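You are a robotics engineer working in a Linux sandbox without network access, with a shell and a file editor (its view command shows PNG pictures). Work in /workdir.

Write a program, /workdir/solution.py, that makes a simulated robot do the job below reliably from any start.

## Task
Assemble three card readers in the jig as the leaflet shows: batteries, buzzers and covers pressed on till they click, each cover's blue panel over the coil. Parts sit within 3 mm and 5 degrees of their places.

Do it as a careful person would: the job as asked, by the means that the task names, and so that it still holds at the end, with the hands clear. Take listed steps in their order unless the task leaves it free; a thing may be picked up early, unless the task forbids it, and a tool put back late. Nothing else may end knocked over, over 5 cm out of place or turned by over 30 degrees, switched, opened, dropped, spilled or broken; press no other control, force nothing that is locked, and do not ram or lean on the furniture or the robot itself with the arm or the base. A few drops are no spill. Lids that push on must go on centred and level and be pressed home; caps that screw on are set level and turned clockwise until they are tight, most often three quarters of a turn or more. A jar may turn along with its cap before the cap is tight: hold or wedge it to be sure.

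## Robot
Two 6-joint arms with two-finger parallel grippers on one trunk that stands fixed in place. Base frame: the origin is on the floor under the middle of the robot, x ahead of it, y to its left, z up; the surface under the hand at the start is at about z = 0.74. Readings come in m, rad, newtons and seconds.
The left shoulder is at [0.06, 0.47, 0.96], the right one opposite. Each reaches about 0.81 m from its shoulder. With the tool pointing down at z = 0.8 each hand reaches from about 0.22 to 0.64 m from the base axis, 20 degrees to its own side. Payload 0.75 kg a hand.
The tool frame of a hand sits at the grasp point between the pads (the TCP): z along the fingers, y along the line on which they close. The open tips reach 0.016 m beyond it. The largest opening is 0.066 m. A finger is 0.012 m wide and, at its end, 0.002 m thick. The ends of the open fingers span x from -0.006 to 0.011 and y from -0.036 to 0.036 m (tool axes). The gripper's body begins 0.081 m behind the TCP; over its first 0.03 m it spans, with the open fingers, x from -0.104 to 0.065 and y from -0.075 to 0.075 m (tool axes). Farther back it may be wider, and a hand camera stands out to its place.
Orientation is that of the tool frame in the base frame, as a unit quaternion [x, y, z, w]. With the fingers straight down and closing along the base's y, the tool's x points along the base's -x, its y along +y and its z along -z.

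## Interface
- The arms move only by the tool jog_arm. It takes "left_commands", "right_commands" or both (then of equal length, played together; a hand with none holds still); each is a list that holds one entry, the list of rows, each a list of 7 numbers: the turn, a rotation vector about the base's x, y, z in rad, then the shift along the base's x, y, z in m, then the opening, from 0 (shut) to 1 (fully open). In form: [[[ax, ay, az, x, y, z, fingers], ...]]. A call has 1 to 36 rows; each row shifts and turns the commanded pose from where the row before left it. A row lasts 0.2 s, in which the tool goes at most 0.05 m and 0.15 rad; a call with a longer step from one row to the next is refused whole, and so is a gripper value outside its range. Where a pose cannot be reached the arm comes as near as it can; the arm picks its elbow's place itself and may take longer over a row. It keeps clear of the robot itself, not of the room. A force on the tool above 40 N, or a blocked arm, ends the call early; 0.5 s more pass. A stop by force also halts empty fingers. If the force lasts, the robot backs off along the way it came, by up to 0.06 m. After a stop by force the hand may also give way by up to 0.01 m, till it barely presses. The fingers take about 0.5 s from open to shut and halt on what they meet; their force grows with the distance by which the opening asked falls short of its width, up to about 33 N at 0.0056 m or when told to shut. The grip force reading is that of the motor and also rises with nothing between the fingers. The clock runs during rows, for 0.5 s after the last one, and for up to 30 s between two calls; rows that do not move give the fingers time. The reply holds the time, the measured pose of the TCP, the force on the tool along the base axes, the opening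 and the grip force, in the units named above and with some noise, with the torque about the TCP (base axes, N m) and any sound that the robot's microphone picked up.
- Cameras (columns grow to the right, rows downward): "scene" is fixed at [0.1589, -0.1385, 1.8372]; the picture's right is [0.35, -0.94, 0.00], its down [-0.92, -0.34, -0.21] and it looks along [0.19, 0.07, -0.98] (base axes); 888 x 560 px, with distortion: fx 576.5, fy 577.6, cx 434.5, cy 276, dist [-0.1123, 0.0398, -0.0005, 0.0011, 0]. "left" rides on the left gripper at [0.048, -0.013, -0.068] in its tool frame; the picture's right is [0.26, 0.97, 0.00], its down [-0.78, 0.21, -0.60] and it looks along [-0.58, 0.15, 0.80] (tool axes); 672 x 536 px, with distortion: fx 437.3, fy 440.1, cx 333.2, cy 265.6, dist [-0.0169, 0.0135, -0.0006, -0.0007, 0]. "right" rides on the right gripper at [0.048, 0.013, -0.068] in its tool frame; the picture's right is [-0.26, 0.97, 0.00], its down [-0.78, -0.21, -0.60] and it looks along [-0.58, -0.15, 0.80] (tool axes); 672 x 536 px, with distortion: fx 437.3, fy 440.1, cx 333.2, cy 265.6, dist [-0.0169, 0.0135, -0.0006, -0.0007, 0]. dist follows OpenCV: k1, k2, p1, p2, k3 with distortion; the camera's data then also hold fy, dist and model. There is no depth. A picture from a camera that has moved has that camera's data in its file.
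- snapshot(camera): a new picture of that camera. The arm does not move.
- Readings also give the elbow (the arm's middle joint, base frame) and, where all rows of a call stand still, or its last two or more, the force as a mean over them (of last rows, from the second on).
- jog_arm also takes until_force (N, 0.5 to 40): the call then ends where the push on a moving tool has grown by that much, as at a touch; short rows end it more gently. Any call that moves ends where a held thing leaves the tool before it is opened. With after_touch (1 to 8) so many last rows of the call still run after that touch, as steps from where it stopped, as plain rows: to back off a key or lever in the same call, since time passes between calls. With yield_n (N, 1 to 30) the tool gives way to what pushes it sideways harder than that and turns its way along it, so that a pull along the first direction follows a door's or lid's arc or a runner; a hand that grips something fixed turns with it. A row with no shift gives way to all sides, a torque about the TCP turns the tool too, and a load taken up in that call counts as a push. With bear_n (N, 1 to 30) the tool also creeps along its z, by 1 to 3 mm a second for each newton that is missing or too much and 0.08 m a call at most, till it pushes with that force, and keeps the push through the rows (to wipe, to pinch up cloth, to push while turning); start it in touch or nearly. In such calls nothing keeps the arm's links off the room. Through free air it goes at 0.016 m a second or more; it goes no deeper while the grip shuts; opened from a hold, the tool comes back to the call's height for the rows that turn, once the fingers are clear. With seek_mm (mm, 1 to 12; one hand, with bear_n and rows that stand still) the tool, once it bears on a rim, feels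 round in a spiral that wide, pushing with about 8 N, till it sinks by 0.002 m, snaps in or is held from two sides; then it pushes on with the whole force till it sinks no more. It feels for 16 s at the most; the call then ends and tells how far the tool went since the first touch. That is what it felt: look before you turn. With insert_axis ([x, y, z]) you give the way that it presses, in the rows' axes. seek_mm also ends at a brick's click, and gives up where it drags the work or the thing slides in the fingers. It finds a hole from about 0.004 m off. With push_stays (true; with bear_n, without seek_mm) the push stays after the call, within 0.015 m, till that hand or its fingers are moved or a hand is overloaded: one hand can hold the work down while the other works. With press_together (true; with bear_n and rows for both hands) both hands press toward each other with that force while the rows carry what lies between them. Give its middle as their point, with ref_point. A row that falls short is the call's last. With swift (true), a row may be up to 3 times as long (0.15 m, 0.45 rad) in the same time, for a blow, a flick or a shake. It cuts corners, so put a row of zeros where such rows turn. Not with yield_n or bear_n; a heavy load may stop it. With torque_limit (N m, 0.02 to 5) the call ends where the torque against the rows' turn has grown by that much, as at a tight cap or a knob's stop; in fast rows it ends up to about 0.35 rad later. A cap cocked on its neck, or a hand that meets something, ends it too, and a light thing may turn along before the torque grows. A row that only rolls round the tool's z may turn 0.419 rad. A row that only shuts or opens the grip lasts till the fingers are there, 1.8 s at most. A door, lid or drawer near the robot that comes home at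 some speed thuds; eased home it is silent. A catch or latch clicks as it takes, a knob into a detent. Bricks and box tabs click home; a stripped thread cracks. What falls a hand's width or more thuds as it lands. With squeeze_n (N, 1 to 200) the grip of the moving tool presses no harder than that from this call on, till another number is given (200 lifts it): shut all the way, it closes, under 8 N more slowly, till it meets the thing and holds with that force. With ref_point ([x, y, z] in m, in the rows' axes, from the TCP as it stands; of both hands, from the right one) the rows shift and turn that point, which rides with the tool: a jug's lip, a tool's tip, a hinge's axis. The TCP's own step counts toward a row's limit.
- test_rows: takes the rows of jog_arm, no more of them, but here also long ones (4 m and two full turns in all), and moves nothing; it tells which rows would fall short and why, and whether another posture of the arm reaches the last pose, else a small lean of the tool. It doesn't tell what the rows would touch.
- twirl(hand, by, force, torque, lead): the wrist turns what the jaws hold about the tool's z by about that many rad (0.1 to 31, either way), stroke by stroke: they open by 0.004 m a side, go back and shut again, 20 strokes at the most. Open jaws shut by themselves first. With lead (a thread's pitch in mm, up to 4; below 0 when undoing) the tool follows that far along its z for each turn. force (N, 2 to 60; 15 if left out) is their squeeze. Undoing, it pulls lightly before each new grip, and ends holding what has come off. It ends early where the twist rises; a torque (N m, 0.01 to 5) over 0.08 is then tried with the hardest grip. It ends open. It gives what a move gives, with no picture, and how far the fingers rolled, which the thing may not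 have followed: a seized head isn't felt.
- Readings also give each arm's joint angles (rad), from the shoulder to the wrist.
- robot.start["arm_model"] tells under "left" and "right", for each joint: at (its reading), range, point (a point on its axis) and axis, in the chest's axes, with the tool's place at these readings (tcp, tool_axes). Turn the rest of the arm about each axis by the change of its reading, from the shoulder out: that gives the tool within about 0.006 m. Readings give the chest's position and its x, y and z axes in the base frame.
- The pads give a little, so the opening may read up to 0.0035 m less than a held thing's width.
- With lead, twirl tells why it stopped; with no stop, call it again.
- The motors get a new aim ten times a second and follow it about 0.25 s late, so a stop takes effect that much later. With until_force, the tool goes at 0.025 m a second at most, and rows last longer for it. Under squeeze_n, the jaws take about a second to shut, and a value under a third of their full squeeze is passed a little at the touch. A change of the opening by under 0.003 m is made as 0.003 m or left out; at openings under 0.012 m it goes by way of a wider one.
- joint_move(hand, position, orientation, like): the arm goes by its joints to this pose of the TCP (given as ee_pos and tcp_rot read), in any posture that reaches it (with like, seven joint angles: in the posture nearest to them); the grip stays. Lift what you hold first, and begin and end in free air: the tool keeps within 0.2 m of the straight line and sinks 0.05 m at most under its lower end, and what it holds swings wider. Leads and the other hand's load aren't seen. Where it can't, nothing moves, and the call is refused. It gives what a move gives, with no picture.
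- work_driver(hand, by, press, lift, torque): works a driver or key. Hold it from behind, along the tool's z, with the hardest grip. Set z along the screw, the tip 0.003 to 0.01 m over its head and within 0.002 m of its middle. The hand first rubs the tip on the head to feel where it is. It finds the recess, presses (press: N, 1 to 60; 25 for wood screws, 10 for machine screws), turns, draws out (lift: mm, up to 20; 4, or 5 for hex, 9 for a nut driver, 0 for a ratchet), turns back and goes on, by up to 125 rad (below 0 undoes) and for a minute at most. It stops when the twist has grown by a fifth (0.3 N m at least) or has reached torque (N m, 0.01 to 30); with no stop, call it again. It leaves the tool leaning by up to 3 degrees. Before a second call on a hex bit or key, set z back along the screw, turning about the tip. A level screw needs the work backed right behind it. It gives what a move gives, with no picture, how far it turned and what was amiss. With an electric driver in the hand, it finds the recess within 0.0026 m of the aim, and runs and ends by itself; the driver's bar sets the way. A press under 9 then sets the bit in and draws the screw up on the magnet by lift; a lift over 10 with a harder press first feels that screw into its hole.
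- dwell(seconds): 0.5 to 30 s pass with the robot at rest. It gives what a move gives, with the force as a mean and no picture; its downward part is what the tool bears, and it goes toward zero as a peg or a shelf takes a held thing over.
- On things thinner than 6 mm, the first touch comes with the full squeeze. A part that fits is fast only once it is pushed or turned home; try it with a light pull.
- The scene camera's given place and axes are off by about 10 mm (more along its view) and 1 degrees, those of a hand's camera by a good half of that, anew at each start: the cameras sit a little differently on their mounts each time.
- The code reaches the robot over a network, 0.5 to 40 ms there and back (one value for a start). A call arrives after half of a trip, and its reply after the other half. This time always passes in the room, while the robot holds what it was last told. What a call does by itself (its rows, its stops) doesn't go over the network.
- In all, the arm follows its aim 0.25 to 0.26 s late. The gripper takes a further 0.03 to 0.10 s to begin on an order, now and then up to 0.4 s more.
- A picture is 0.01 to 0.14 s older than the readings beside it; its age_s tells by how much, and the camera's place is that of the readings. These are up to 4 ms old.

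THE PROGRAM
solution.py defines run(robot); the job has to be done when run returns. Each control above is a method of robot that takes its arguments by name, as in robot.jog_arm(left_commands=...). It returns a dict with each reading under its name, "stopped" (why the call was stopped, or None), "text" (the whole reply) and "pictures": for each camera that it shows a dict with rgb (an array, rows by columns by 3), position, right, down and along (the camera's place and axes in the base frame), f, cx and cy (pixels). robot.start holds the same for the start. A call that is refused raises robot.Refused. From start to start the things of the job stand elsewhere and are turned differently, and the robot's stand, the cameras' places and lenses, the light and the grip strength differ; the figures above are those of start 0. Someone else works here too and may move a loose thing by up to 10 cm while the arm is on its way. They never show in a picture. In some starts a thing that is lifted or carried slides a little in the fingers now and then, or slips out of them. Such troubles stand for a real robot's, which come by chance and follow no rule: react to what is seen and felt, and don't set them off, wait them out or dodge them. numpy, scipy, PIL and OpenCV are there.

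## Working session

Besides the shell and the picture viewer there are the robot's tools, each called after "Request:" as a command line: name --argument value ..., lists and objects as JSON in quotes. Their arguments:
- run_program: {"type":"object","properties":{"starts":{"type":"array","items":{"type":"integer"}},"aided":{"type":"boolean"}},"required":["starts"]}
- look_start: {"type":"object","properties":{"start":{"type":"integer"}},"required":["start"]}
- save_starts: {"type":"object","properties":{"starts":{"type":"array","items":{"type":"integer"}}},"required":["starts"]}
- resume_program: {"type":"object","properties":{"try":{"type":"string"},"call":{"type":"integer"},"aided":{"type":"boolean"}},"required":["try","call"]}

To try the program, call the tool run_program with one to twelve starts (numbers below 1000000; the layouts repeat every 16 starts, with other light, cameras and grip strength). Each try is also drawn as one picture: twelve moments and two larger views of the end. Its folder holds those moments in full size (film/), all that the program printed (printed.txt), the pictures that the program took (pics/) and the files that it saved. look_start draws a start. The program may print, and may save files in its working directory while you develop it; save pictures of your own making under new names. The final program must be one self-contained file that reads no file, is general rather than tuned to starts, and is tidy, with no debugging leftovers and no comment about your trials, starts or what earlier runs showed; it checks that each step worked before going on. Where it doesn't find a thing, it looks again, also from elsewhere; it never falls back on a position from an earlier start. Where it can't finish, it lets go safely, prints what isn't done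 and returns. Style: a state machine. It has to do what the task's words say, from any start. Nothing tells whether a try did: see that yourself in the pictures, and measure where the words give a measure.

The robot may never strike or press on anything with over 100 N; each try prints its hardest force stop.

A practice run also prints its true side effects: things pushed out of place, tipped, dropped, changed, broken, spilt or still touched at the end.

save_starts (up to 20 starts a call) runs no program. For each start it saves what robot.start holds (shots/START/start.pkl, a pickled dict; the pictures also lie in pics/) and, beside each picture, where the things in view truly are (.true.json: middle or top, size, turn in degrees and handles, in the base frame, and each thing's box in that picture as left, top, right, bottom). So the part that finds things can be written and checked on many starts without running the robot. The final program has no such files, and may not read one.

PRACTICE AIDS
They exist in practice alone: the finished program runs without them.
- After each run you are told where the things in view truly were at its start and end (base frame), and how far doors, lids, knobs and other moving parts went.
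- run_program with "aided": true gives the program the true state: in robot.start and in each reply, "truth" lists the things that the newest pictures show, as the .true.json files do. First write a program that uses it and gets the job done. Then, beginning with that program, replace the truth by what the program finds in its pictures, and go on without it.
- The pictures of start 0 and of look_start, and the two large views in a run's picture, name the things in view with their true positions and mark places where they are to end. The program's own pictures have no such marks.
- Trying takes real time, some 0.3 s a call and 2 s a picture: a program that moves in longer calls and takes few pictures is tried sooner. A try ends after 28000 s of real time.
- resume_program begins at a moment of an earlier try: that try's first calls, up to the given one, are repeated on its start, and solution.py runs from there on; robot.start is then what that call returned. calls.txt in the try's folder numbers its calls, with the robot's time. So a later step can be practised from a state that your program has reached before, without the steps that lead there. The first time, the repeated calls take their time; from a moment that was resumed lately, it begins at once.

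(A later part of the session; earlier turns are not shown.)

```bash
cd /workdir; cat src/j_plan.py
```

```text
# ---------------------------------------------------------------- planning

HOVER = 35 * MM
JIG_TO_WALL = 0.238
STAGING_COST, DRAGGING_COST = 6.0, 25.0

# Where a part is gripped, in mm: (yaw of the hand, width) pairs, places along it, lowest tip, rolls in degrees.
GRIPS = {
    'chassis': (((90, 54), (270, 54)), (0, -20, 20), 2.0, (0, -5, 5)),
    'board': (((90, 42), (270, 42)), (-3, -7, 2), 0.3, (0,)),
    'battery': (((90, 18), (0, 32)), (0,), 7.0, (0, -10, 10)),
    'buzzer': (((0, 16),), (0,), 7.0, (0,)),
    'cover': (((90, 54), (270, 54)), (0, -20, 20), 6.0, (0, -6, 6, -12, 12)),
}
PRESS_POINTS = {'chassis': (0, 10, 11.9), 'board': (0, -4, 4.4), 'battery': (0, 0, 14), 'buzzer': (0, 0, 14),
                'cover': (0, 0, 21)}


def rim_points(outline, z, spacing):
    """Points round a polygon at a height, all in mm, as metres."""
    runs = [np.linspace(a, b, int(norm(b - a) / spacing) + 2)[:-1] for a, b in zip(outline, np.roll(outline, -1, 0))]
    points = np.vstack(runs)
    return np.c_[points, np.full(len(points), z)] * MM


def finger_points(opening):
    half = np.vstack([rim_points(finger_section(opening / MM, back), 16 - back, 3 + back / 4)
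                      for back in (0, 2, 4, 7, 10, 14, 19, 25, 32, 40, 50, 62)])
    return np.vstack([half, half * [1, -1, 1]])


BODY_POINTS = np.vstack([rim_points(rect(-30, 65, -75, 75), -81, 10), rim_points(rect(-102, -30, -25, 25), -95, 10),
                         rim_points(rect(-111, 65, -25, 25), -117, 12), rim_points(rect(-45, 65, -75, 75), -125, 15),
                         rim_points(circle(0, 0, 55, 12), -200, 40)])
HAND_CORNERS = np.vstack([rim_points(rect(-2, 9, -35, 35), 16, 99), BODY_POINTS])
HAND_CORNERS = HAND_CORNERS[ConvexHull(HAND_CORNERS).vertices]


def hull_points(shape):
    outline = rect(shape.low[0], shape.high[0], shape.low[1], shape.high[1]) / MM
    return np.vstack([rim_points(outline, z / MM, 8) for z in (shape.low[2], shape.high[2])])


def view_cost(tools):
    """Leaning hands and grazing views are both worse."""
    lean = np.arccos(np.clip(-tools[..., 2, 2], -1, 1))
    slant = np.arccos(np.clip(0.47 * tools[..., 2, 0] - 0.88 * tools[..., 2, 2], -1, 1))
    return (lean / (35 * DEG)) ** 2 + (np.maximum(slant - 45 * DEG, 0) / (18 * DEG)) ** 2


class Grasp:
    """The tool's pose in a part's frame as the fingers close, and once the part has settled between them."""

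    def __init__(self, yaw, pitch, roll, width, along, lowest):
        def placed(rotation):
            pose = frame(rotation=rotation)
            tips = carry(pose, finger_points(width))[:, 2].min()
            return frame(np.r_[[0, along] - carry(pose, TIP - 2 * MM * UP)[:2], lowest - tips], rotation)

        self.pose, self.held, self.width = placed(hand_down(yaw, pitch, roll)), placed(hand_down(yaw, pitch)), width
        self.cost = view_cost(self.held) + (roll / (5 * DEG)) ** 2 + (along / 0.016) ** 2 + 0.3 * (width < 0.02)


def grasps_of(kind):
    sides, places, lowest, rolls = GRIPS[kind]
    return [Grasp(yaw * DEG, pitch * DEG, roll * DEG, width * MM, along * MM, lowest * MM)
            for yaw, width in sides for pitch in range(-40, 51, 5) for roll in rolls for along in places]


def tilts_of(kind):
    """Level and slightly tilted poses in which a part can be let go in its seat, each with its cost."""
    tilts = [(0.0, np.eye(4))]
    for turn in np.array([[2, 0, 0], [4, 0, 0], [0, 3, 0], [0, 6, 0]]) * DEG:
        lift = np.abs(turn) @ SHAPES[kind].high[[1, 0, 2]]
        if lift < 2.3 * MM:
            tilts += [(1.5 + 0.8 * (lift / MM) ** 2, frame(lift * UP, spin(way * turn))) for way in (1, -1)]
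    return sorted(tilts, key=lambda tilt: tilt[0])


def lookouts_of(arm):
    """Poses high over the near half of the bench."""
    poses = [frame([x, y * arm.side, z], hand_down(yaw * DEG, pitch * DEG))
             for x in (0.22, 0.29, 0.36, 0.43) for y in np.arange(0.06, 0.6, 0.1)
             for z, pitch in ((1.0, -24), (0.95, -12), (0.95, 0), (0.95, 12)) for yaw in (-60, 0, 60)]
    return [pose for pose in poses if arm.reaches(pose, -0.1) and carry(pose, BODY_POINTS)[:, 0].max() < 0.55]


class Move:
    """Takes a part to a seat or, with none, to a spot on the bench; with no grasp, by dragging it."""

    def __init__(self, cost, arm, part, grasp=None, turn=None, seat=None, spot=None):
        self.cost, self.arm, self.part, self.grasp, self.turn = cost, arm, part, grasp, turn
        self.seat, self.spot, self.lie = seat, spot, None

    @property
    def tool(self):
        return self.part.pose @ self.turn @ self.grasp.pose


class Planner:
    def __init__(self, world):
        self.world = world
        self.grasps = {kind: grasps_of(kind) for kind in GRIPS}
        self.turns = {kind: np.array([frame(rotation=rot_z(2 * np.pi * k / count)) for k in range(count)])
                      for kind, count in SYMMETRY.items()}
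        self.tilts = {kind: tilts_of(kind) for kind in GRIPS}
        self.fingers, self.setbacks = {}, []
        self.lookouts = [(arm, pose) for arm in world.arms for pose in lookouts_of(arm)]

    def room(self, points):
        """How far each point is from the robot's platform, the bases of its arms and the wall behind the bench."""
        x, y, z = np.moveaxis(points, -1, 0)
        platform = np.maximum(x - 0.18, z - 0.835)
        bases = np.maximum(np.hypot(x - 0.06, np.abs(y) - 0.47) - 0.13, z - 1)
        wall = JIG_TO_WALL - carry(inv(levelled(self.world.jig.pose)), points)[..., 1] if self.world.jig else 0.65 - x
        return np.minimum(np.minimum(platform, bases), wall)

    def gap(self, points, skip=()):
        """The least distance of some points from the known things, up to 2 cm."""
        gap, low, high = 0.02, points.min(0), points.max(0)
        for thing in self.world.things:
            if thing not in skip and not isinstance(thing.parent, Arm):
                pose = thing.pose
                middle = carry(pose, thing.shape.middle)
                margin = 0.006 + min(thing.doubt, 0.03) if thing.kind == 'leaflet' else 0
                if norm(middle - np.clip(middle, low, high)) < thing.shape.radius + 0.02 + margin:
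                    gap = min(gap, thing.shape.distance(carry(inv(pose), points), 0.02 + margin) - margin)
        return gap

    def finger_gap(self, tool, opening, skip=()):
        key = round(opening / MM)
        if key not in self.fingers:
            self.fingers[key] = finger_points(key * MM)
        return self.gap(carry(tool, self.fingers[key]), skip)

    def body_gap(self, tool, skip=()):
        points = carry(tool, BODY_POINTS)
        return min(self.gap(points, skip), points[:, 2].min() - TABLE_Z)

    def opening(self, tool, width, skip):
        """The widest useful opening at which the hand fits round a part on the bench, or None."""
        if self.body_gap(tool, skip) > 6 * MM and self.room(carry(tool, HAND_CORNERS)).min() > 8 * MM:
            for spare in (12, 8, 5):
                opening = min(width + spare * MM, WIDEST)
                if self.finger_gap(tool, opening, skip) > 1.5 * MM:
                    return opening
        return None

    def fits_seat(self, tool, width, skip, margin=0.4 * MM):
        return self.body_gap(tool, skip) > 3.6 * MM + margin and all(
            self.finger_gap(tool, width + spare, skip) > margin for spare in (0, 4 * MM))

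    def release_opening(self, arm, width):
        """How far the fingers can open from the part that they hold."""
        openings = [min(width + spare * MM, WIDEST) for spare in (12, 8, 6)]
        return next((opening for opening in openings if self.finger_gap(arm.pose, opening) > MM), width + 4 * MM)

    def strain(self, arm, tools):
        """How near the arm is to its limits, or to where it had trouble, at these poses; infinite where it cannot work."""
        joints, above = arm.solve(tools), tools.copy()
        above[..., 2, 3] += HOVER
        room = self.room(HAND_CORNERS @ tools[..., :3, :3].swapaxes(-1, -2) + tools[..., None, :3, 3]).min(-1)
        excess = [3 * (joints[..., 1] - 1.1), 0.9 - joints[..., 2], joints[..., 2] - 2.35, 0.6 - joints[..., 4],
                  joints[..., 4] - 1.9, np.abs(joints[..., 5]) - 2.6, 20 * (0.035 - room)]
        strain = ((np.maximum(excess, 0) / 0.25) ** 2).sum(0)
        for pose in [pose for hand, pose in self.setbacks if hand is arm]:
            turned = 3 - (tools[..., :3, :3] * pose[:3, :3]).sum((-1, -2))
            strain = strain + 1.5 * np.exp(-(norm(tools[..., :2, 3] - pose[:2, 3]) / 0.04) ** 2 - turned / 0.07)
        return np.where(arm.reaches(tools) & arm.reaches(above) & (room > 0.012), strain, np.inf)

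    def options(self, arm, kind, pose, held, fits):
        """For each grasp the cost and the best of the part's like turns, with the part at this pose."""
        grasps, turns = self.grasps[kind], self.turns[kind]
        tools = pose @ turns[:, None] @ np.array([grasp.held if held else grasp.pose for grasp in grasps])
        strains = self.strain(arm, tools)
        costs, best = np.full(len(grasps), np.inf), np.zeros(len(grasps), int)
        for g in np.flatnonzero(np.isfinite(strains).any(0)):
            for t in np.argsort(strains[:, g]):
                if np.isfinite(strains[t, g]) and fits(tools[t, g], grasps[g].width):
                    costs[g], best[g] = strains[t, g], t
                    break
        return costs, best

    def spots(self, part):
        """Poses for a part on the bench as [place, yaw], how cramped each is, and where each small part is in the way."""
        world = self.world
        free = world.bare.astype(np.uint8)
        movable = [thing for thing in world.things if thing.loose and thing.kind in ('battery', 'buzzer')] + [part]
        for thing in sorted(world.things, key=lambda thing: thing not in movable):
            covered = fill_shape(np.zeros_like(free), thing.shape, thing.pose,
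                                 lambda points: (points[:, :2] - AREA_LOW) / MAP_CELL)
            if thing not in movable:
                free[covered > 0] = 0
            elif thing.pose[2, 3] < TABLE_Z + 2 * MM:
                free[cv2.dilate(covered, np.ones((5, 5), np.uint8)) > 0] = 1
        room = cv2.distanceTransform(np.pad(free, 1), cv2.DIST_L2, 5)[1:-1, 1:-1] * MAP_CELL
        half = part.shape.high[:2]
        places = world.cells[::2, ::2][room[::2, ::2] > half[0] + 0.01]
        poses = np.array([frame([0, 0, TABLE_Z], rot_z(yaw)) for yaw in np.arange(24) * 15 * DEG])
        poses = np.repeat(poses[None], len(places), 0)
        poses[..., :2, 3] = places[:, None]
        outline = rim_points(rect(*np.outer(half / MM, [-1, 1]).ravel()), 0, 12)
        points = poses[..., None, :2, 3] + outline[:, :2] @ poses[..., :2, :2].swapaxes(-1, -2)
        cells = np.clip(np.round((points - AREA_LOW) / MAP_CELL).astype(int), 0, np.array(room.shape[::-1]) - 1)
        room, blocked = room[cells[..., 1], cells[..., 0]].min(-1), {}
        for thing in movable:
            if thing is not part:
                local = ((thing.middle[:2] - poses[..., :2, 3])[..., None, :] @ poses[..., :2, :2])[..., 0, :]
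                gap = norm(np.maximum(np.abs(local) - half, 0)) - norm(thing.shape.high[:2])
                blocked[thing] = gap < 0.008
                room = np.where(blocked[thing], room, np.minimum(room, gap + 0.006))
        return poses, np.where(room > 0.011, (np.maximum(0.028 - room, 0) / 0.012) ** 2, np.inf), blocked

    def via_spots(self, kind, poses, usable, ends):
        """The cheapest grasp between each spot and one end of a journey: its cost, arm and number."""
        grasps, count = self.grasps[kind], SYMMETRY[kind]
        best = np.full(usable.shape + (3,), np.inf)
        for a, (arm, costs) in enumerate(zip(self.world.arms, ends)):
            near = usable & (norm(poses[..., :3, 3] - arm.kinematics.shoulder) < 0.8)
            leans = {}
            for g in np.argsort(costs)[:np.isfinite(costs).sum()]:
                leans.setdefault(tuple(np.round(grasps[g].held[:3, :3].ravel(), 3)), g)
            for g in leans.values():
                cost = np.full(usable.shape, np.inf)
                cost[near] = costs[g] + self.strain(arm, poses[near] @ grasps[g].held)
                cost = np.tile(cost.reshape(len(cost), count, -1).min(1), count)
                better = cost < best[..., 0]
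                best[better] = np.c_[cost[better], np.tile([a, g], (better.sum(), 1))]
        return best

    def picks(self, part):
        return [self.options(arm, part.kind, part.pose, False, lambda tool, width: self.opening(tool, width, [part]))
                for arm in self.world.arms]

    def drops(self, seat, parts):
        """For each arm and each grasp the cost of putting a part into a seat."""
        own = np.array([grasp.cost for grasp in self.grasps[seat.kind]])
        costs = np.full((len(self.world.arms), len(own)), np.inf)
        for cost, tilt in self.tilts[seat.kind]:
            if costs.min() > 2 * cost:
                costs = np.minimum(costs, [cost + own + self.options(
                    arm, seat.kind, seat.pose @ tilt, True, lambda *hand: self.fits_seat(*hand, parts))[0]
                    for arm in self.world.arms])
        return costs

    def next_move(self, parts, seats):
        """The cheapest way to bring one of these parts to one of these seats, or nearer to it."""
        kind, arms = parts[0].kind, self.world.arms
        grasps, turns = self.grasps[kind], self.turns[kind]
        picks = {part: self.picks(part) for part in parts}
        drops = {seat: self.drops(seat, parts) for seat in seats}
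        moves = []
        for part in parts:
            for seat in seats:
                for arm, (costs, best), drop in zip(arms, picks[part], drops[seat]):
                    g = np.argmin(costs + drop)
                    moves.append(Move(costs[g] + drop[g] + 2 * part.failures, arm, part, grasps[g], turns[best[g]], seat))
        if min(move.cost for move in moves) > STAGING_COST:
            for part in parts:
                moves += self.to_bench(part, picks[part], np.min(list(drops.values()), 0))
        if min(move.cost for move in moves) == np.inf:
            for part in parts:
                moves += self.to_bench(part, picks[part], liking=self.liking_for_the_middle)
        if min(move.cost for move in moves) > DRAGGING_COST:
            for part in parts:
                if np.min([costs for costs, _ in picks[part]]) > STAGING_COST:
                    moves += self.drags(part)
        move = min(moves, key=lambda move: move.cost)
        return move if np.isfinite(move.cost) else None

    def liking_for_the_middle(self, part, places):
        distances = norm(places - [0.33, 0])
        return np.where(distances < norm(part.middle[:2] - [0.33, 0]) - 0.05, 10 * distances, np.inf)

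    def to_bench(self, part, picks, drops=None, liking=None):
        """A move to a spot from which one of `drops` follows, or to one that is liked; a list of one move or none.

        If a small part lies on the best spot, the move is the one that puts that part aside."""
        kind, arms, grasps = part.kind, self.world.arms, self.grasps[part.kind]
        poses, total, blocked = self.spots(part)
        total += sum(blocked.values()) * (1e3 if liking else STAGING_COST) + STAGING_COST + 2 * part.failures
        if liking:
            total += liking(part, poses[..., :2, 3])
        if not (total < 1e3).any():
            return []
        own = np.array([grasp.cost for grasp in grasps])
        legs = [self.via_spots(kind, poses, total < 1e3, [costs + 0.6 * own for costs, _ in picks])]
        if drops is not None:
            legs.append(self.via_spots(kind, poses, np.isfinite(legs[0][..., 0]), drops))
        total += sum(leg[..., 0] for leg in legs)
        for index in zip(*np.unravel_index(np.argsort(total, axis=None)[:600], total.shape)):
            if total[index] > 1e3:
                break
            spot, blockers = poses[index], [thing for thing, mask in blocked.items() if mask[index]]
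            hands = [leg[index][1:].astype(int) for leg in legs]
            if any(self.best_tool(arms[a], kind, spot, grasps[g].held,
                                  lambda tool: self.opening(tool, grasps[g].width, [part] + blockers)) is None
                   for a, g in hands):
                continue
            if not blockers:
                a, g = hands[0]
                return [Move(total[index], arms[a], part, grasps[g], self.turns[kind][picks[a][1][g]], spot=spot)]
            moves = self.to_bench(blockers[0], self.picks(blockers[0]), liking=lambda thing, places: np.where(
                norm(places - spot[:2, 3]) > 0.13, 8 * norm(places - thing.middle[:2]), np.inf))
            for move in moves:
                move.cost = total[index]
            return moves
        return []

    def drags(self, part):
        """A move that drags a part over the bench to where it is easier to grip; a list of one move or none."""
        poses, total, blocked = self.spots(part)
        shifts = (poses[..., :3, 3] - part.pose[:3, 3]) * [1, 1, 0]
        usable = (poses[..., :3, 0] @ part.pose[:3, 0] > np.cos(8 * DEG)) & (np.abs(norm(shifts) - 0.065) < 0.035)
        own = np.array([grasp.cost for grasp in self.grasps[part.kind]])
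        total += self.via_spots(part.kind, poses, usable, [own, own])[..., 0] + 20 * norm(shifts)
        total[~usable | (sum(blocked.values()) > 0)] = np.inf
        hull, tools = carry(part.pose, hull_points(part.shape)), [self.press_tool(arm, part)[0] for arm in self.world.arms]
        for index in zip(*np.unravel_index(np.argsort(total, axis=None)[:np.isfinite(total).sum()], total.shape)):
            way = np.linspace(0, shifts[index], 5)[1:]
            if self.gap(np.vstack(hull + way[:, None]), [part]) < min(5 * MM, self.gap(hull, [part])):
                continue
            for arm, tool in zip(self.world.arms, tools):
                if tool is not None and all(np.isfinite(self.strain(arm, shifted(tool, shift)))
                                            and self.body_gap(shifted(tool, shift)) > 6 * MM for shift in way):
                    return [Move(DRAGGING_COST + total[index], arm, part, spot=poses[index])]
        return []

    def best_tool(self, arm, kind, pose, hold, fits):
        """The tool's best pose, among a part's like turns, for the part at a pose with the tool at `hold` in it."""
        tools = pose @ self.turns[kind] @ hold
        strains = self.strain(arm, tools) + 0.02 * norm(arm.solve(tools) - arm.joints)
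        return next((tools[k] for k in np.argsort(strains) if np.isfinite(strains[k]) and fits(tools[k])), None)

    def seat_tool(self, arm, seat, hold, width, skip=()):
        """The tool's pose that brings a part to its seat, a little tilted if need be."""
        best, least = None, np.inf
        for cost, tilt in self.tilts[seat.kind]:
            tool = None if cost > least else self.best_tool(arm, seat.kind, seat.pose @ tilt, hold,
                                                            lambda tool: self.fits_seat(tool, width, skip, -0.4 * MM))
            if tool is not None and cost + self.strain(arm, tool) < least:
                best, least = tool, cost + self.strain(arm, tool)
        return best

    def spot_for(self, arm, width):
        """A spot on the bench where an arm can put down what it holds."""
        part = arm.held
        poses, costs, blocked = self.spots(part)
        tools = poses @ inv(part.value)
        costs += self.strain(arm, tools) + 5 * norm(poses[..., :2, 3] - part.middle[:2]) + 1e3 * sum(blocked.values())
        for index in zip(*np.unravel_index(np.argsort(costs, axis=None)[:600], costs.shape)):
            if costs[index] < 1e3 and self.opening(tools[index], width, [part]):
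                return poses[index]
        return None

    def press_tool(self, arm, part):
        """The tool's pose with the shut fingertips on a part, leaning along the arm, and the point that touches."""
        top = carry(part.pose, np.array(PRESS_POINTS[part.kind]) * MM)
        way, tips = top - arm.kinematics.shoulder, rim_points(rect(-1.5, 8.5, -1.6, 1.6), 16, 1)
        options = []
        for pitch in np.arange(0, 61, 5) * DEG:
            for twist in np.arange(-150, 151, 30) * DEG:
                rotation = hand_down(np.arctan2(way[1], way[0]), pitch) @ rot_z(twist)
                heights = tips @ rotation[2]
                point = tips[heights < heights.min() + 0.3 * MM].mean(0)
                tool = frame(top - rotation @ point, rotation)
                cost = 2 * self.strain(arm, tool) + (pitch / (25 * DEG)) ** 2 + 0.3 * abs(twist - arm.joints[5])
                options.append((cost, tool, point))
        for cost, tool, point in sorted(options, key=lambda option: option[0]):
            if np.isfinite(cost) and self.body_gap(tool) > 8 * MM and self.finger_gap(tool, 0, [part]) > 2 * MM:
                return tool, point
        return None, None

    def lookout(self):
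        """An arm and a pose, not used before, from which much shows of what is least known of the bench."""
        world, windows = self.world, {}
        rays = np.dstack([*np.meshgrid(np.arange(-20, 21) / 25, np.arange(-16, 17) / 25), np.ones((33, 41))])
        for arm in world.arms:
            owners = first_hits([(fingers_shape(WIDEST), inv(arm.camera.value))], rays.reshape(-1, 3))[3]
            window = (owners.reshape(33, 41) < 0) & (np.abs(rays) < [0.75, 0.59, 2]).all(-1)
            windows[arm] = cv2.erode(window.astype(np.uint8), np.ones((3, 3), np.uint8))
        weights = (world.unseen * world.within(*world.bench()))[::4, ::4]
        points = np.dstack([world.cells[::4, ::4], np.full(weights.shape, TABLE_Z)])

        def gain(arm, pose):
            camera = pose @ arm.camera.value
            seen = carry(inv(camera), points)
            cells = np.clip(np.round(25 * seen[..., :2] / np.maximum(seen[..., 2:], 0.01)) + [20, 16], 0, [40, 32])
            shown = windows[arm][cells[..., 1].astype(int), cells[..., 0].astype(int)]
            return (weights * shown * world.clarity(camera[:3, 3], 4)).sum() * (0.6 if arm.parked else 1)

        return self.lookouts.pop(int(np.argmax([gain(*lookout) for lookout in self.lookouts])))

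    def route(self, arm, goal):
        """Joint angles through which an arm reaches a pose, well clear of everything."""
        load = carry(arm.held.value, hull_points(arm.held.shape)) if arm.held else np.zeros((0, 3))
        hand = np.vstack([BODY_POINTS, finger_points(max(arm.width, arm.grip * WIDEST))[::3], load])

        def clearance(joints):
            points = carry(arm.tool(joints), hand)
            return min(self.gap(points), points[:, 2].min() - TABLE_Z - 0.02, self.room(points).min() - 0.005)

        def drawn_in(pose, height, back):
            inward = unit(np.r_[arm.kinematics.shoulder[:2] - pose[:2, 3], 0])
            return shifted(pose, back * inward + max(height - pose[2, 3], 0) * UP)

        start, end = arm.pose, arm.solve(goal)
        needed, routes = min(0.016, clearance(arm.joints), clearance(end)) - 0.002, []
        for rise, back in ((None, 0), (0, 0), (0.025, 0), (0.05, 0.02), (0.07, 0.08), (0.1, 0.16)):
            height = min(max(start[2, 3], goal[2, 3]), 0.85) + (rise or 0)
            vias = [] if rise is None else [drawn_in(pose, height, back) for pose in (start, goal)]
            knots = [arm.joints] + [np.clip(arm.solve(via), JOINT_LOW, JOINT_HIGH) for via in vias] + [end]
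            path = np.vstack([np.linspace(a, b, int(np.abs(b - a).max() / 0.06) + 3) for a, b in zip(knots, knots[1:])])
            routes.append((min(map(clearance, path)), knots[1:]))
            if routes[-1][0] >= needed:
                break
        return max(routes, key=lambda route: route[0])[1]
```

```bash
cd /workdir; cat src/h_arm.py src/g_fit.py
```

```text
# -------------------------------------------------------------------- arms

WIDEST = 0.066
TIP = np.array([3.5, 0, 16]) * MM

# A sinking arm draws in more finely than it reaches out, so it comes down at this slant from beyond its goal.
SLANT = 0.1

# Per joint: N m/rad; then in rad the reading less the aim in a forward turn, the play that friction leaves from there
# to a backward turn, without load and what the arm's weight adds, and how far the readings may be off.
STIFFNESS = np.array([43.0, 265.0, 227.0, 10.0, 37.0, 10.0])
LAG = np.array([-2.5, 5.5, 0, -2.5, -4.5, -2]) * 1e-3
PLAY = np.array([4.5, 1.5, 15, 4.5, 6.5, 3.5]) * 1e-3
PLAY_BY_WEIGHT = np.array([0, 36, 0, 0, 0, 0]) * 1e-3
OFFSET_SPREAD = np.array([25, 10, 12, 60, 25, 25]) * 1e-3
OFFSET_DRIFT = np.array([0.4, 0.4, 0.6, 0.8, 0.8, 0.8]) * 1e-3

# The joints whose torque shows how much of their play is open: the torque in a forward turn, and rad per N m.
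FELT = [1, 2, 4]
FORWARD_TORQUE = np.array([-0.3, -0.8, -0.2])
TORQUE_BY_WEIGHT = np.array([-1.2, 0, 0])
GIVE = np.array([7.5, 8.8, 17]) * 1e-3

NUDGES = np.stack(np.meshgrid(*[np.arange(-14, 15) * 0.5 * MM] * 3), -1).reshape(-1, 3)
NUDGES = NUDGES[NUDGES[:, 2] < -0.7 * MM]


def weight_share(joints):
    """How much of its greatest torque the arm's weight puts on the shoulder."""
    return max(0.2, 0.62 * np.sin(joints[1] + UPPER_BEND) + 0.38 * np.sin(joints[1] + joints[2]))


def play_at(joints):
    return PLAY + PLAY_BY_WEIGHT * weight_share(joints)


def aim_for(joints, change):
    """The aim that brings the joints to rest here, against weight and friction, when they come by this change."""
    return joints - LAG - play_at(joints) * np.clip(0.5 - change / 0.0016, 0, 1)


class Trouble(Exception):
    """A step did not work out."""


class Arm:
    """One arm with its camera. Its value in the belief is what the true joint angles differ from the readings."""

    def __init__(self, robot, name, belief):
        self.robot, self.name, self.belief = robot, name, belief
        self.side = 1 if name == 'left' else -1
        start = robot.start
        self.kinematics = Kinematics(np.add(start['arm_model'][name]['point'][1], start['chest position']))
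        self.value = np.zeros(6)
        belief.reset(self, OFFSET_SPREAD)
        self.mount = Body(belief, frame(self.kinematics.shoulder), spread_of(3, 0.2))
        self.read(start)
        self.camera = Body(belief, View(start['pictures'][name]).given, spread_of((5, 5, 10), 0.5), self)
        self.aim, self.sent, self.slack, self.grip, self.still = self.joints, self.joints, PLAY / 2, 1.0, 2
        self.held, self.hold_picture, self.clicked = None, None, False
        self.bench_colour, self.calibrated, self.parked, self.in_step = None, False, False, False

    def read(self, reply):
        """Takes the joints from a reply, sharpened by its finer reading of the tool's pose, and their torques."""
        self.width = reply[f'{self.name}_gripper_width']
        joints = np.array(reply[f'{self.name}_joint angles'])[JOINT_SLOTS] * JOINT_SIGNS[self.name]
        told = frame(reply[f'{self.name}_ee_pos'], Rotation.from_quat(reply[f'{self.name}_tcp_rot']).as_matrix())
        weights = np.repeat([6.0, 0.5], 3)
        rates = self.kinematics.jacobian(joints) * weights[:, None]
        error = pose_error(self.kinematics.tool(joints), told) * weights
        self.joints = joints + np.linalg.solve(rates.T @ rates + np.eye(6), rates.T @ error)
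        rates, force = self.kinematics.jacobian(joints), reply[f'{self.name}_force']
        self.load = norm(force)
        torque = reply[f'{self.name}_torque'] - np.linalg.lstsq(rates[3:, 3:].T, rates[:3, 3:].T @ force, 0.05)[0]
        self.torques = (rates.T @ np.r_[force, torque])[FELT] - FORWARD_TORQUE - TORQUE_BY_WEIGHT * weight_share(joints)

    @property
    def borne(self):
        """The force with which something holds the sinking tool up."""
        wrist = self.kinematics.links(self.joints)[1][3]
        return -self.torques[0] / norm((wrist - self.kinematics.shoulder)[:2])

    @property
    def outward(self):
        return rot_z(self.joints[0])[:, 0]

    @property
    def misplacement(self):
        return self.mount.value @ frame(-self.kinematics.shoulder)

    def tool(self, joints):
        return self.misplacement @ self.kinematics.tool(joints + self.value)

    def solve(self, poses):
        return self.kinematics.solve(inv(self.misplacement) @ poses) - self.value

    @property
    def pose(self):
        return self.tool(self.joints)

    def jacobian(self, point):
        return self.kinematics.jacobian(self.joints + self.value, point)

    def links(self, pose):
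        rates = self.jacobian(pose[:3, 3])
        return [(self, np.vstack([pose[:3, :3].T @ rates[:3], pose[:3, :3].T @ rates[3:]]))] + self.mount.links(pose)

    def reaches(self, poses, slack=0.0):
        joints = self.solve(poses)
        return ((joints > JOINT_LOW - slack) & (joints < JOINT_HIGH + slack)).all(-1)

    def error(self, goal, point):
        """The shift of a point that rides with the tool, and the turn, that are left to a pose of the tool."""
        return pose_error(self.pose @ frame(point), goal @ frame(point))

    def order(self, control, **arguments):
        """Calls the robot, and notes how far each aim must go forward before its joint follows."""
        before = self.joints
        try:
            reply = control(**arguments)
        except self.robot.Refused as refusal:
            self.in_step = False
            raise Trouble(f'the {self.name} arm refused a move: {refusal}')
        self.read(reply)
        self.clicked |= 'snap' in str(reply.get('heard'))
        moved, play = self.joints - before, play_at(self.joints)
        reckoned = np.clip(self.slack + moved - (self.aim - self.sent), 0, play)
        self.slack, self.sent = np.where(np.abs(moved) > 0.0008 + play / 10, play * (moved < 0), reckoned), self.aim
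        self.slack[FELT] += np.where(np.abs(moved[FELT]) > 0.006, 0.2, 0.6) * (GIVE * self.torques - self.slack[FELT])
        self.slack = np.clip(self.slack, 0, play)
        self.belief.loosen(self, OFFSET_DRIFT * min(1.0, norm(moved)) ** 0.5)
        if reply['stopped'] or 'out of reach' in reply['text']:
            self.in_step = False
            raise Trouble(f'the {self.name} arm was stopped: {reply["stopped"] or "out of reach"}')

    def jog(self, rows, rest=0):
        """Plays rows of turn and shift, then waits `rest` rows."""
        self.still, rows = rest + (0 if rows else self.still), rows + [np.zeros(6)] * rest
        for first in range(0, len(rows), 36):
            commands = [[[*map(float, row), self.grip] for row in rows[first:first + 36]]]
            self.order(self.robot.jog_arm, **{f'{self.name}_commands': commands})

    def sync(self):
        """Makes the robot's commanded pose known again, in free air."""
        self.aim, self.still = aim_for(np.clip(self.joints, JOINT_LOW, JOINT_HIGH), np.zeros(6)), 0
        pose = self.kinematics.tool(self.aim)
        self.order(self.robot.joint_move, hand=self.name, position=pose[:3, 3].tolist(),
                   orientation=Rotation.from_matrix(pose[:3, :3]).as_quat().tolist(),
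                   like=np.insert(self.aim * JOINT_SIGNS[self.name], 2, 0).tolist())
        self.in_step = True

    def send(self, aims, rest=0, stride=0.04):
        """Moves the aim through these joint angles."""
        rows = []
        for aim in aims:
            aim = np.clip(aim, AIM_LOW, AIM_HIGH)
            whole = pose_error(self.kinematics.tool(self.aim), self.kinematics.tool(aim))
            count = int(max(norm(whole[:3]) / stride, norm(whole[3:]) / 0.13, np.abs(aim - self.aim).max() / 0.12)) + 1
            while True:
                poses = [self.kinematics.tool(joints) for joints in np.linspace(self.aim, aim, count + 1)]
                steps = np.array([np.roll(pose_error(a, b), 3) for a, b in zip(poses, poses[1:])])
                if norm(steps[:, :3]).max() < 0.145 and norm(steps[:, 3:]).max() < 0.047:
                    break
                count += 1 + count // 8
            rows, self.aim = rows + list(steps), aim
        self.jog(rows, rest)

    def follow(self, path, rest=1, stride=0.04):
        """Goes through a list of joint angles."""
        changes = np.diff([self.joints, *path], axis=0)
        self.send([aim_for(joints, change) for joints, change in zip(path, changes)], rest, stride)

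    def line(self, *goals, rest=1):
        """Goes straight through poses close by, to within some millimetres."""
        poses = [self.pose]
        for goal in goals:
            start = poses[-1]
            error = pose_error(start, goal)
            shares = np.linspace(0, 1, int(norm(error[:3]) / 0.012) + 2)[1:]
            poses += [frame(start[:3, 3] + k * error[:3], spin(k * error[3:]) @ start[:3, :3]) for k in shares]
        self.follow(list(self.solve(np.array(poses[1:]))), rest, stride=0.02)

    def slide(self, shift):
        """Shifts the aim without a turn, which the robot follows more finely than any other move."""
        self.aim = self.kinematics.solve(shifted(self.kinematics.tool(self.aim), shift))
        self.jog([np.r_[0, 0, 0, shift]])

    def nudge(self, error, point, room):
        """Makes the one small downward slide that undoes most of an error, given the joints that friction holds.

        The tool may sink by `room`. Shoulder and elbow are kept ready to go on, for taking up play turns the hand."""
        changes = NUDGES @ np.linalg.inv(self.kinematics.jacobian(self.aim))[:, :3].T
        turns = np.clip(0, changes - self.slack, changes - self.slack + play_at(self.joints))
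        moves, slack = turns @ self.jacobian(carry(self.pose, point)).T, self.slack - changes + turns
        misses = (error * [1, 1, 1, 0.5, 0.5, 0.5] - moves) * [1, 1, 0.45, 0.02, 0.02, 0.05]
        costs = np.c_[misses, np.maximum(-moves[:, 2] - room, 0), slack[:, 1:3] * [0.06, 0.035], 0.04 * changes]
        barred = ((self.aim + changes < AIM_LOW) | (self.aim + changes > AIM_HIGH)).any(1)
        if barred.all():
            raise Trouble(f'the {self.name} arm cannot sink any further')
        self.slide(NUDGES[np.argmin(norm(costs) + barred)])

    def lower(self, goal, point, stride, meet=0.0):
        """Sinks in small steps to a pose, or till the tool rests on something. Returns the height left.

        It steers a point that rides with the tool to the pose's plumb line, which it is to meet that high over it."""
        stalls, error = 0, self.error(goal, point)
        for _ in range(30):
            height, outward = -error[2], error[:3] @ self.outward
            if height < 0.8 * MM:
                break
            drop = np.clip(height / 2, np.clip(height, 1.2 * MM, 2 * MM), stride)
            wanted = np.clip(outward + SLANT * max(height - drop - meet, 0), -0.45 * drop, 0.3 * drop)
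            error[:3] += (wanted - outward) * self.outward
            error *= not stalls
            error[2] = -drop
            self.nudge(error, point, min(height, 1.5 * stride) + 0.4 * MM)
            error = self.error(goal, point)
            stalls = stalls + 1 if height + error[2] < 0.3 * drop and self.borne > 1.5 else 0
            if stalls >= 2 or self.borne > 5:
                self.slide(np.clip(self.borne - 1, 1.2, 6) * MM * UP)
                break
        return -error[2]

    def line_up(self, goal, point, tolerance, lead=4 * MM):
        """Comes down to `lead` over a pose in free air, on course to bring a point of the tool this close to it."""
        way = UP + SLANT * self.outward
        for attempt in range(5):
            error, allowed = self.error(goal, point), tolerance * (1 + attempt / 5)
            height = -error[2]
            astray = abs(error[:3] @ self.outward + SLANT * height) > allowed + 0.14 * max(height, 0)
            if astray or norm(error[3:] * [0.025, 0.025, 0.055]) > allowed or not MM < height < lead + 18 * MM:
                start = shifted(goal, (lead + 4 * MM) * way)
                self.line(shifted(start, 11 * MM * way), start)
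            elif height < lead + MM and norm(error[:2]) < allowed + 1.5 * MM:
                break
            if self.lower(shifted(goal, min(lead, -self.error(goal, point)[2] - MM) * way), point, 5 * MM) > 1.5 * MM:
                break

    def lean(self, joints, point, force):
        """Pushes with a point of the tool, which rests on something at these joint angles.

        The shoulder works against its friction; the other joints are left where theirs holds them best."""
        torque = self.kinematics.jacobian(joints + self.value, carry(self.pose, point))[:3].T @ force
        self.send([aim_for(joints, np.eye(6)[1] * torque * 0.002) + torque / STIFFNESS], rest=1, stride=0.006)

    def push_home(self, point, forces):
        """Pushes down harder and harder till a snap is heard, and then eases off.

        A small part tips under a push that drifts, so each drift is met with a force the other way."""
        joints, start, aside = self.joints, carry(self.pose, point), np.zeros(3)
        for force in forces:
            self.lean(joints, point, aside - force * UP)
            drift = carry(self.pose, point) - start
            if self.clicked or self.load > 33 or norm(drift) > 5 * MM:
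                break
            aside[:2] = np.clip(aside[:2] - 0.6 * drift[:2] / MM, -3, 3)
        self.lean(joints, point, np.zeros(3))

    def open(self, width):
        grip = float(np.clip(width / WIDEST, 0, 1))
        if grip != self.grip:
            self.grip = grip
            self.jog([], rest=1)
        for _ in range(2):
            if grip > 0 and abs(self.width - grip * WIDEST) > 2.5 * MM:
                self.jog([], rest=2)


EDGE_NOISE = 1.2
SHAPE_ERROR = spread_of(0.15, 0.15)
RANDOM = np.random.default_rng(0)


class Fit:
    """A shape's pose in the camera's frame, fitted to a picture's edges under a prior about `expected`."""

    def __init__(self, view, shape, others, start, expected, prior, reaches, open_air=False):
        pose, outline, stiffness = start, None, np.linalg.inv(prior)
        for number, reach in enumerate(reaches):
            if number % 2 == 0:
                outline = Outline(view, [(shape, pose)] + others, 0)
            found, normals, weight = outline.match(view, pose, reach)
            counted = outline.open_air if open_air else np.ones(len(weight), bool)
            for _ in range(4):
                miss, rates = edge_terms(view, pose, outline.points, found, normals)
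                trust = counted * weight / (1 + (miss / (0.3 * reach)) ** 2) ** 1.5 / EDGE_NOISE ** 2
                self.information, away = rates.T @ (rates * trust[:, None]), six_of(inv(expected) @ pose)
                self.pull = self.information @ away - rates.T @ (trust * miss)
                pose = pose @ step(np.linalg.solve(self.information + stiffness, self.pull) - away)
        self.pose, self.count = pose, counted.sum()
        self.surprise = away @ stiffness @ away
        self.quality = (counted & (np.abs(miss) < 1.2) & (weight > 0.1)).sum() / max(self.count, 1)
        self.merit = self.quality * min(1, self.count / 25) - 0.003 * self.surprise


def likely_starts(view, outline, pose, prior, rates, spread):
    """Searches the prior by sampling for poses at which the outline meets many edges."""
    reach = int(min(3.5 * spread + 4, 110))
    response = outline.responses(view, pose, reach)[2]
    response = np.minimum(response / np.clip(0.22 * norm(outline.change), 4, 25)[:, None], 1).astype(np.float32)
    root, rows = np.linalg.cholesky(prior), np.arange(len(rates))
    samples, moves = 1.3 * RANDOM.normal(size=(2500, 6)), rates @ root
    for scale in (0.4, 0.2, 0.1, 0.05):
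        width = max(1, min(round(0.6 * scale * spread), 8))
        soft = cv2.blur(cv2.dilate(response, np.ones((1, 2 * width + 1), np.uint8)), (2 * width + 1, 1))
        columns = np.clip(np.round(samples @ moves.T).astype(int) + reach + 1, 0, 2 * reach + 2)
        scores = soft[rows, columns].mean(1) - 0.003 * (samples ** 2).sum(1)
        elite = samples[np.argsort(-scores)[:40]]
        samples = np.vstack([elite, np.repeat(elite, 25, 0) + scale * RANDOM.normal(size=(1000, 6))])
    distinct = []
    for sample in elite:
        if all(np.abs(moves @ (sample - other)).mean() > 3 for other in distinct):
            distinct.append(sample)
    return [pose @ step(root @ sample) for sample in distinct[:2]]


def fit_shape(view, shape, others, expected, prior):
    """The best fit of a shape near its expected pose, or None if too little of it shows."""
    outline = Outline(view, [(shape, expected)] + others, 0, pitch=9 if shape.radius > 0.03 else 5)
    if len(outline.points) < 8:
        return None
    pixels, normals, _ = outline.responses(view, expected, 0)
    rates = edge_terms(view, expected, outline.points, pixels, normals)[1]
    spread = np.sqrt(np.percentile(((rates @ prior) * rates).sum(1), 80))
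    fits = [Fit(view, shape, others, expected, expected, prior, (np.clip(round(2 * spread), 4, 9), 4, 3))]
    if spread > 2 or fits[0].quality < 0.55:
        reaches = (10, 6, 4, 3, 3) if spread > 8 else (5, 4, 3)
        fits += [Fit(view, shape, others, start, expected, prior, reaches)
                 for start in likely_starts(view, outline, expected, prior, rates, max(spread, 2))]
    return max(fits, key=lambda fit: fit.merit)


def colour_check(view, shape, others, pose):
    """The share of a shape that should show in a picture, and how well the colours there agree with it."""
    corners = carry(pose, np.vstack(shape.corners))
    flat = np.clip(corners[:, :2] / np.maximum(corners[:, 2:], 0.02), -1.3, 1.3)
    grid = np.meshgrid(*np.linspace(flat.min(0), flat.max(0), 24).T)
    rays = np.c_[grid[0].ravel(), grid[1].ravel(), np.ones(24 * 24)]
    depth, paint = first_hits([(shape, pose)], rays)[:2]
    pixels = view.pixels(rays)
    shown = (depth < first_hits(others, rays)[0]) & view.inside(pixels, 2)
    if shown.sum() < 4:
        return 0.0, 0.0
    columns, rows = np.round(pixels[shown]).astype(int).T
    agreement = np.zeros(len(rows))
    for name, classes in LOOKS_LIKE.items():
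        agreement += (paint[shown] == PAINT_INDEX[name]) * sum(view.chances[c][rows, columns] for c in classes)
    return shown.sum() / np.isfinite(depth).sum(), agreement.mean()


def fit_fingers(view, shape, given):
    """The tool's pose in the camera's frame, from the dark outline of the open fingers."""
    light = cv2.GaussianBlur(view.rgb.max(2).astype(np.float32), (0, 0), 1.5)
    dark = np.clip((0.5 * np.percentile(light, 70) - light) / 15, -1, 1)[:400:4, ::4]

    def cover(pose):
        mask = fill_shape(np.zeros(dark.shape, np.uint8), shape, pose, lambda points: view.pixels(points) / 4)
        return dark[mask > 0].sum()

    pose = given
    for stride, counts in ((5 * MM, (3, 3, 6)), (2 * MM, (2, 2, 3))):
        shifts = np.stack(np.meshgrid(*(np.arange(-n, n + 1) for n in counts)), -1).reshape(-1, 3) * stride
        pose = max((shifted(pose, shift) for shift in shifts), key=cover)
    pose = Fit(view, shape, [], pose, pose, np.diag(spread_of(8, 0.05) ** 2), (20, 12, 8, 6), open_air=True).pose
    return Fit(view, shape, [], pose, given, np.diag(spread_of(10, 0.5) ** 2), (6, 4, 3, 3), open_air=True)


# ------------------------------------------------------------------ belief

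def variance(spread):
    """A covariance from six standard deviations, or the covariance that is given."""
    return np.diag(spread ** 2) if spread.ndim == 1 else spread


class Belief:
    """A Kalman filter over the joints' offsets, the cameras' mounts and the poses of all things."""

    def __init__(self):
        self.members, self.covariance = [], np.zeros((0, 0))

    def slot(self, member):
        return 6 * self.members.index(member) + np.arange(6)

    def reset(self, member, spread):
        if member not in self.members:
            self.members.append(member)
            self.covariance = np.pad(self.covariance, (0, 6))
        slot = self.slot(member)
        self.covariance[slot] = self.covariance[:, slot] = 0
        self.loosen(member, spread)

    def loosen(self, member, spread):
        slot = self.slot(member)
        self.covariance[np.ix_(slot, slot)] += variance(spread)

    def forget(self, member):
        slot = self.slot(member)
        self.covariance = np.delete(np.delete(self.covariance, slot, 0), slot, 1)
        self.members.remove(member)

    def matrix(self, rates):
        matrix = np.zeros((6, len(self.covariance)))
        for member, block in rates:
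            matrix[:, self.slot(member)] += block
        return matrix

    def doubt(self, rates):
        matrix = self.matrix(rates)
        return matrix @ self.covariance @ matrix.T

    def fuse(self, rates, information, pull, floor=SHAPE_ERROR):
        """Takes in a measurement of a pose that depends on the members by `rates`."""
        soften = np.linalg.inv(np.eye(6) + information * floor ** 2)
        information, pull, matrix = soften @ information, soften @ pull, self.matrix(rates)
        link = self.covariance @ matrix.T
        gain = link @ np.linalg.inv(np.eye(6) + information @ matrix @ link)
        self.covariance -= gain @ information @ link.T
        self.covariance = (self.covariance + self.covariance.T) / 2
        for member, change in zip(self.members, (gain @ pull).reshape(-1, 6)):
            member.value = member.value + change if member.value.ndim == 1 else member.value @ step(change)


class Body:
    """A frame whose pose in its parent's frame the belief keeps up to date."""

    def __init__(self, belief, pose, spread, parent=None):
        self.belief = belief
        self.put(pose, spread, parent)

    def put(self, pose, spread, parent=None):
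        self.parent, self.value = parent, pose if parent is None else inv(parent.pose) @ pose
        self.belief.reset(self, spread)

    @property
    def pose(self):
        return self.value if self.parent is None else self.parent.pose @ self.value

    def links(self, pose):
        """How a frame that rides with this one steps, for a step of each member that carries it."""
        own = [(self, adjoint(inv(pose) @ self.pose))]
        return own if self.parent is None else own + self.parent.links(pose)


class Thing(Body):
    """The jig or a part. Its parent is the arm that holds it or the thing that it sits in, if any."""

    def __init__(self, belief, kind, pose, spread):
        super().__init__(belief, pose, spread)
        self.kind, self.shape, self.failures = kind, SHAPES[kind], 0

    @property
    def middle(self):
        return carry(self.pose, self.shape.middle)

    @property
    def doubt(self):
        slot = self.belief.slot(self)[:2]
        return np.sqrt(self.belief.covariance[slot, slot].max())

    @property
    def loose(self):
        return self.parent is None and self.kind not in ('jig', 'leaflet')
```

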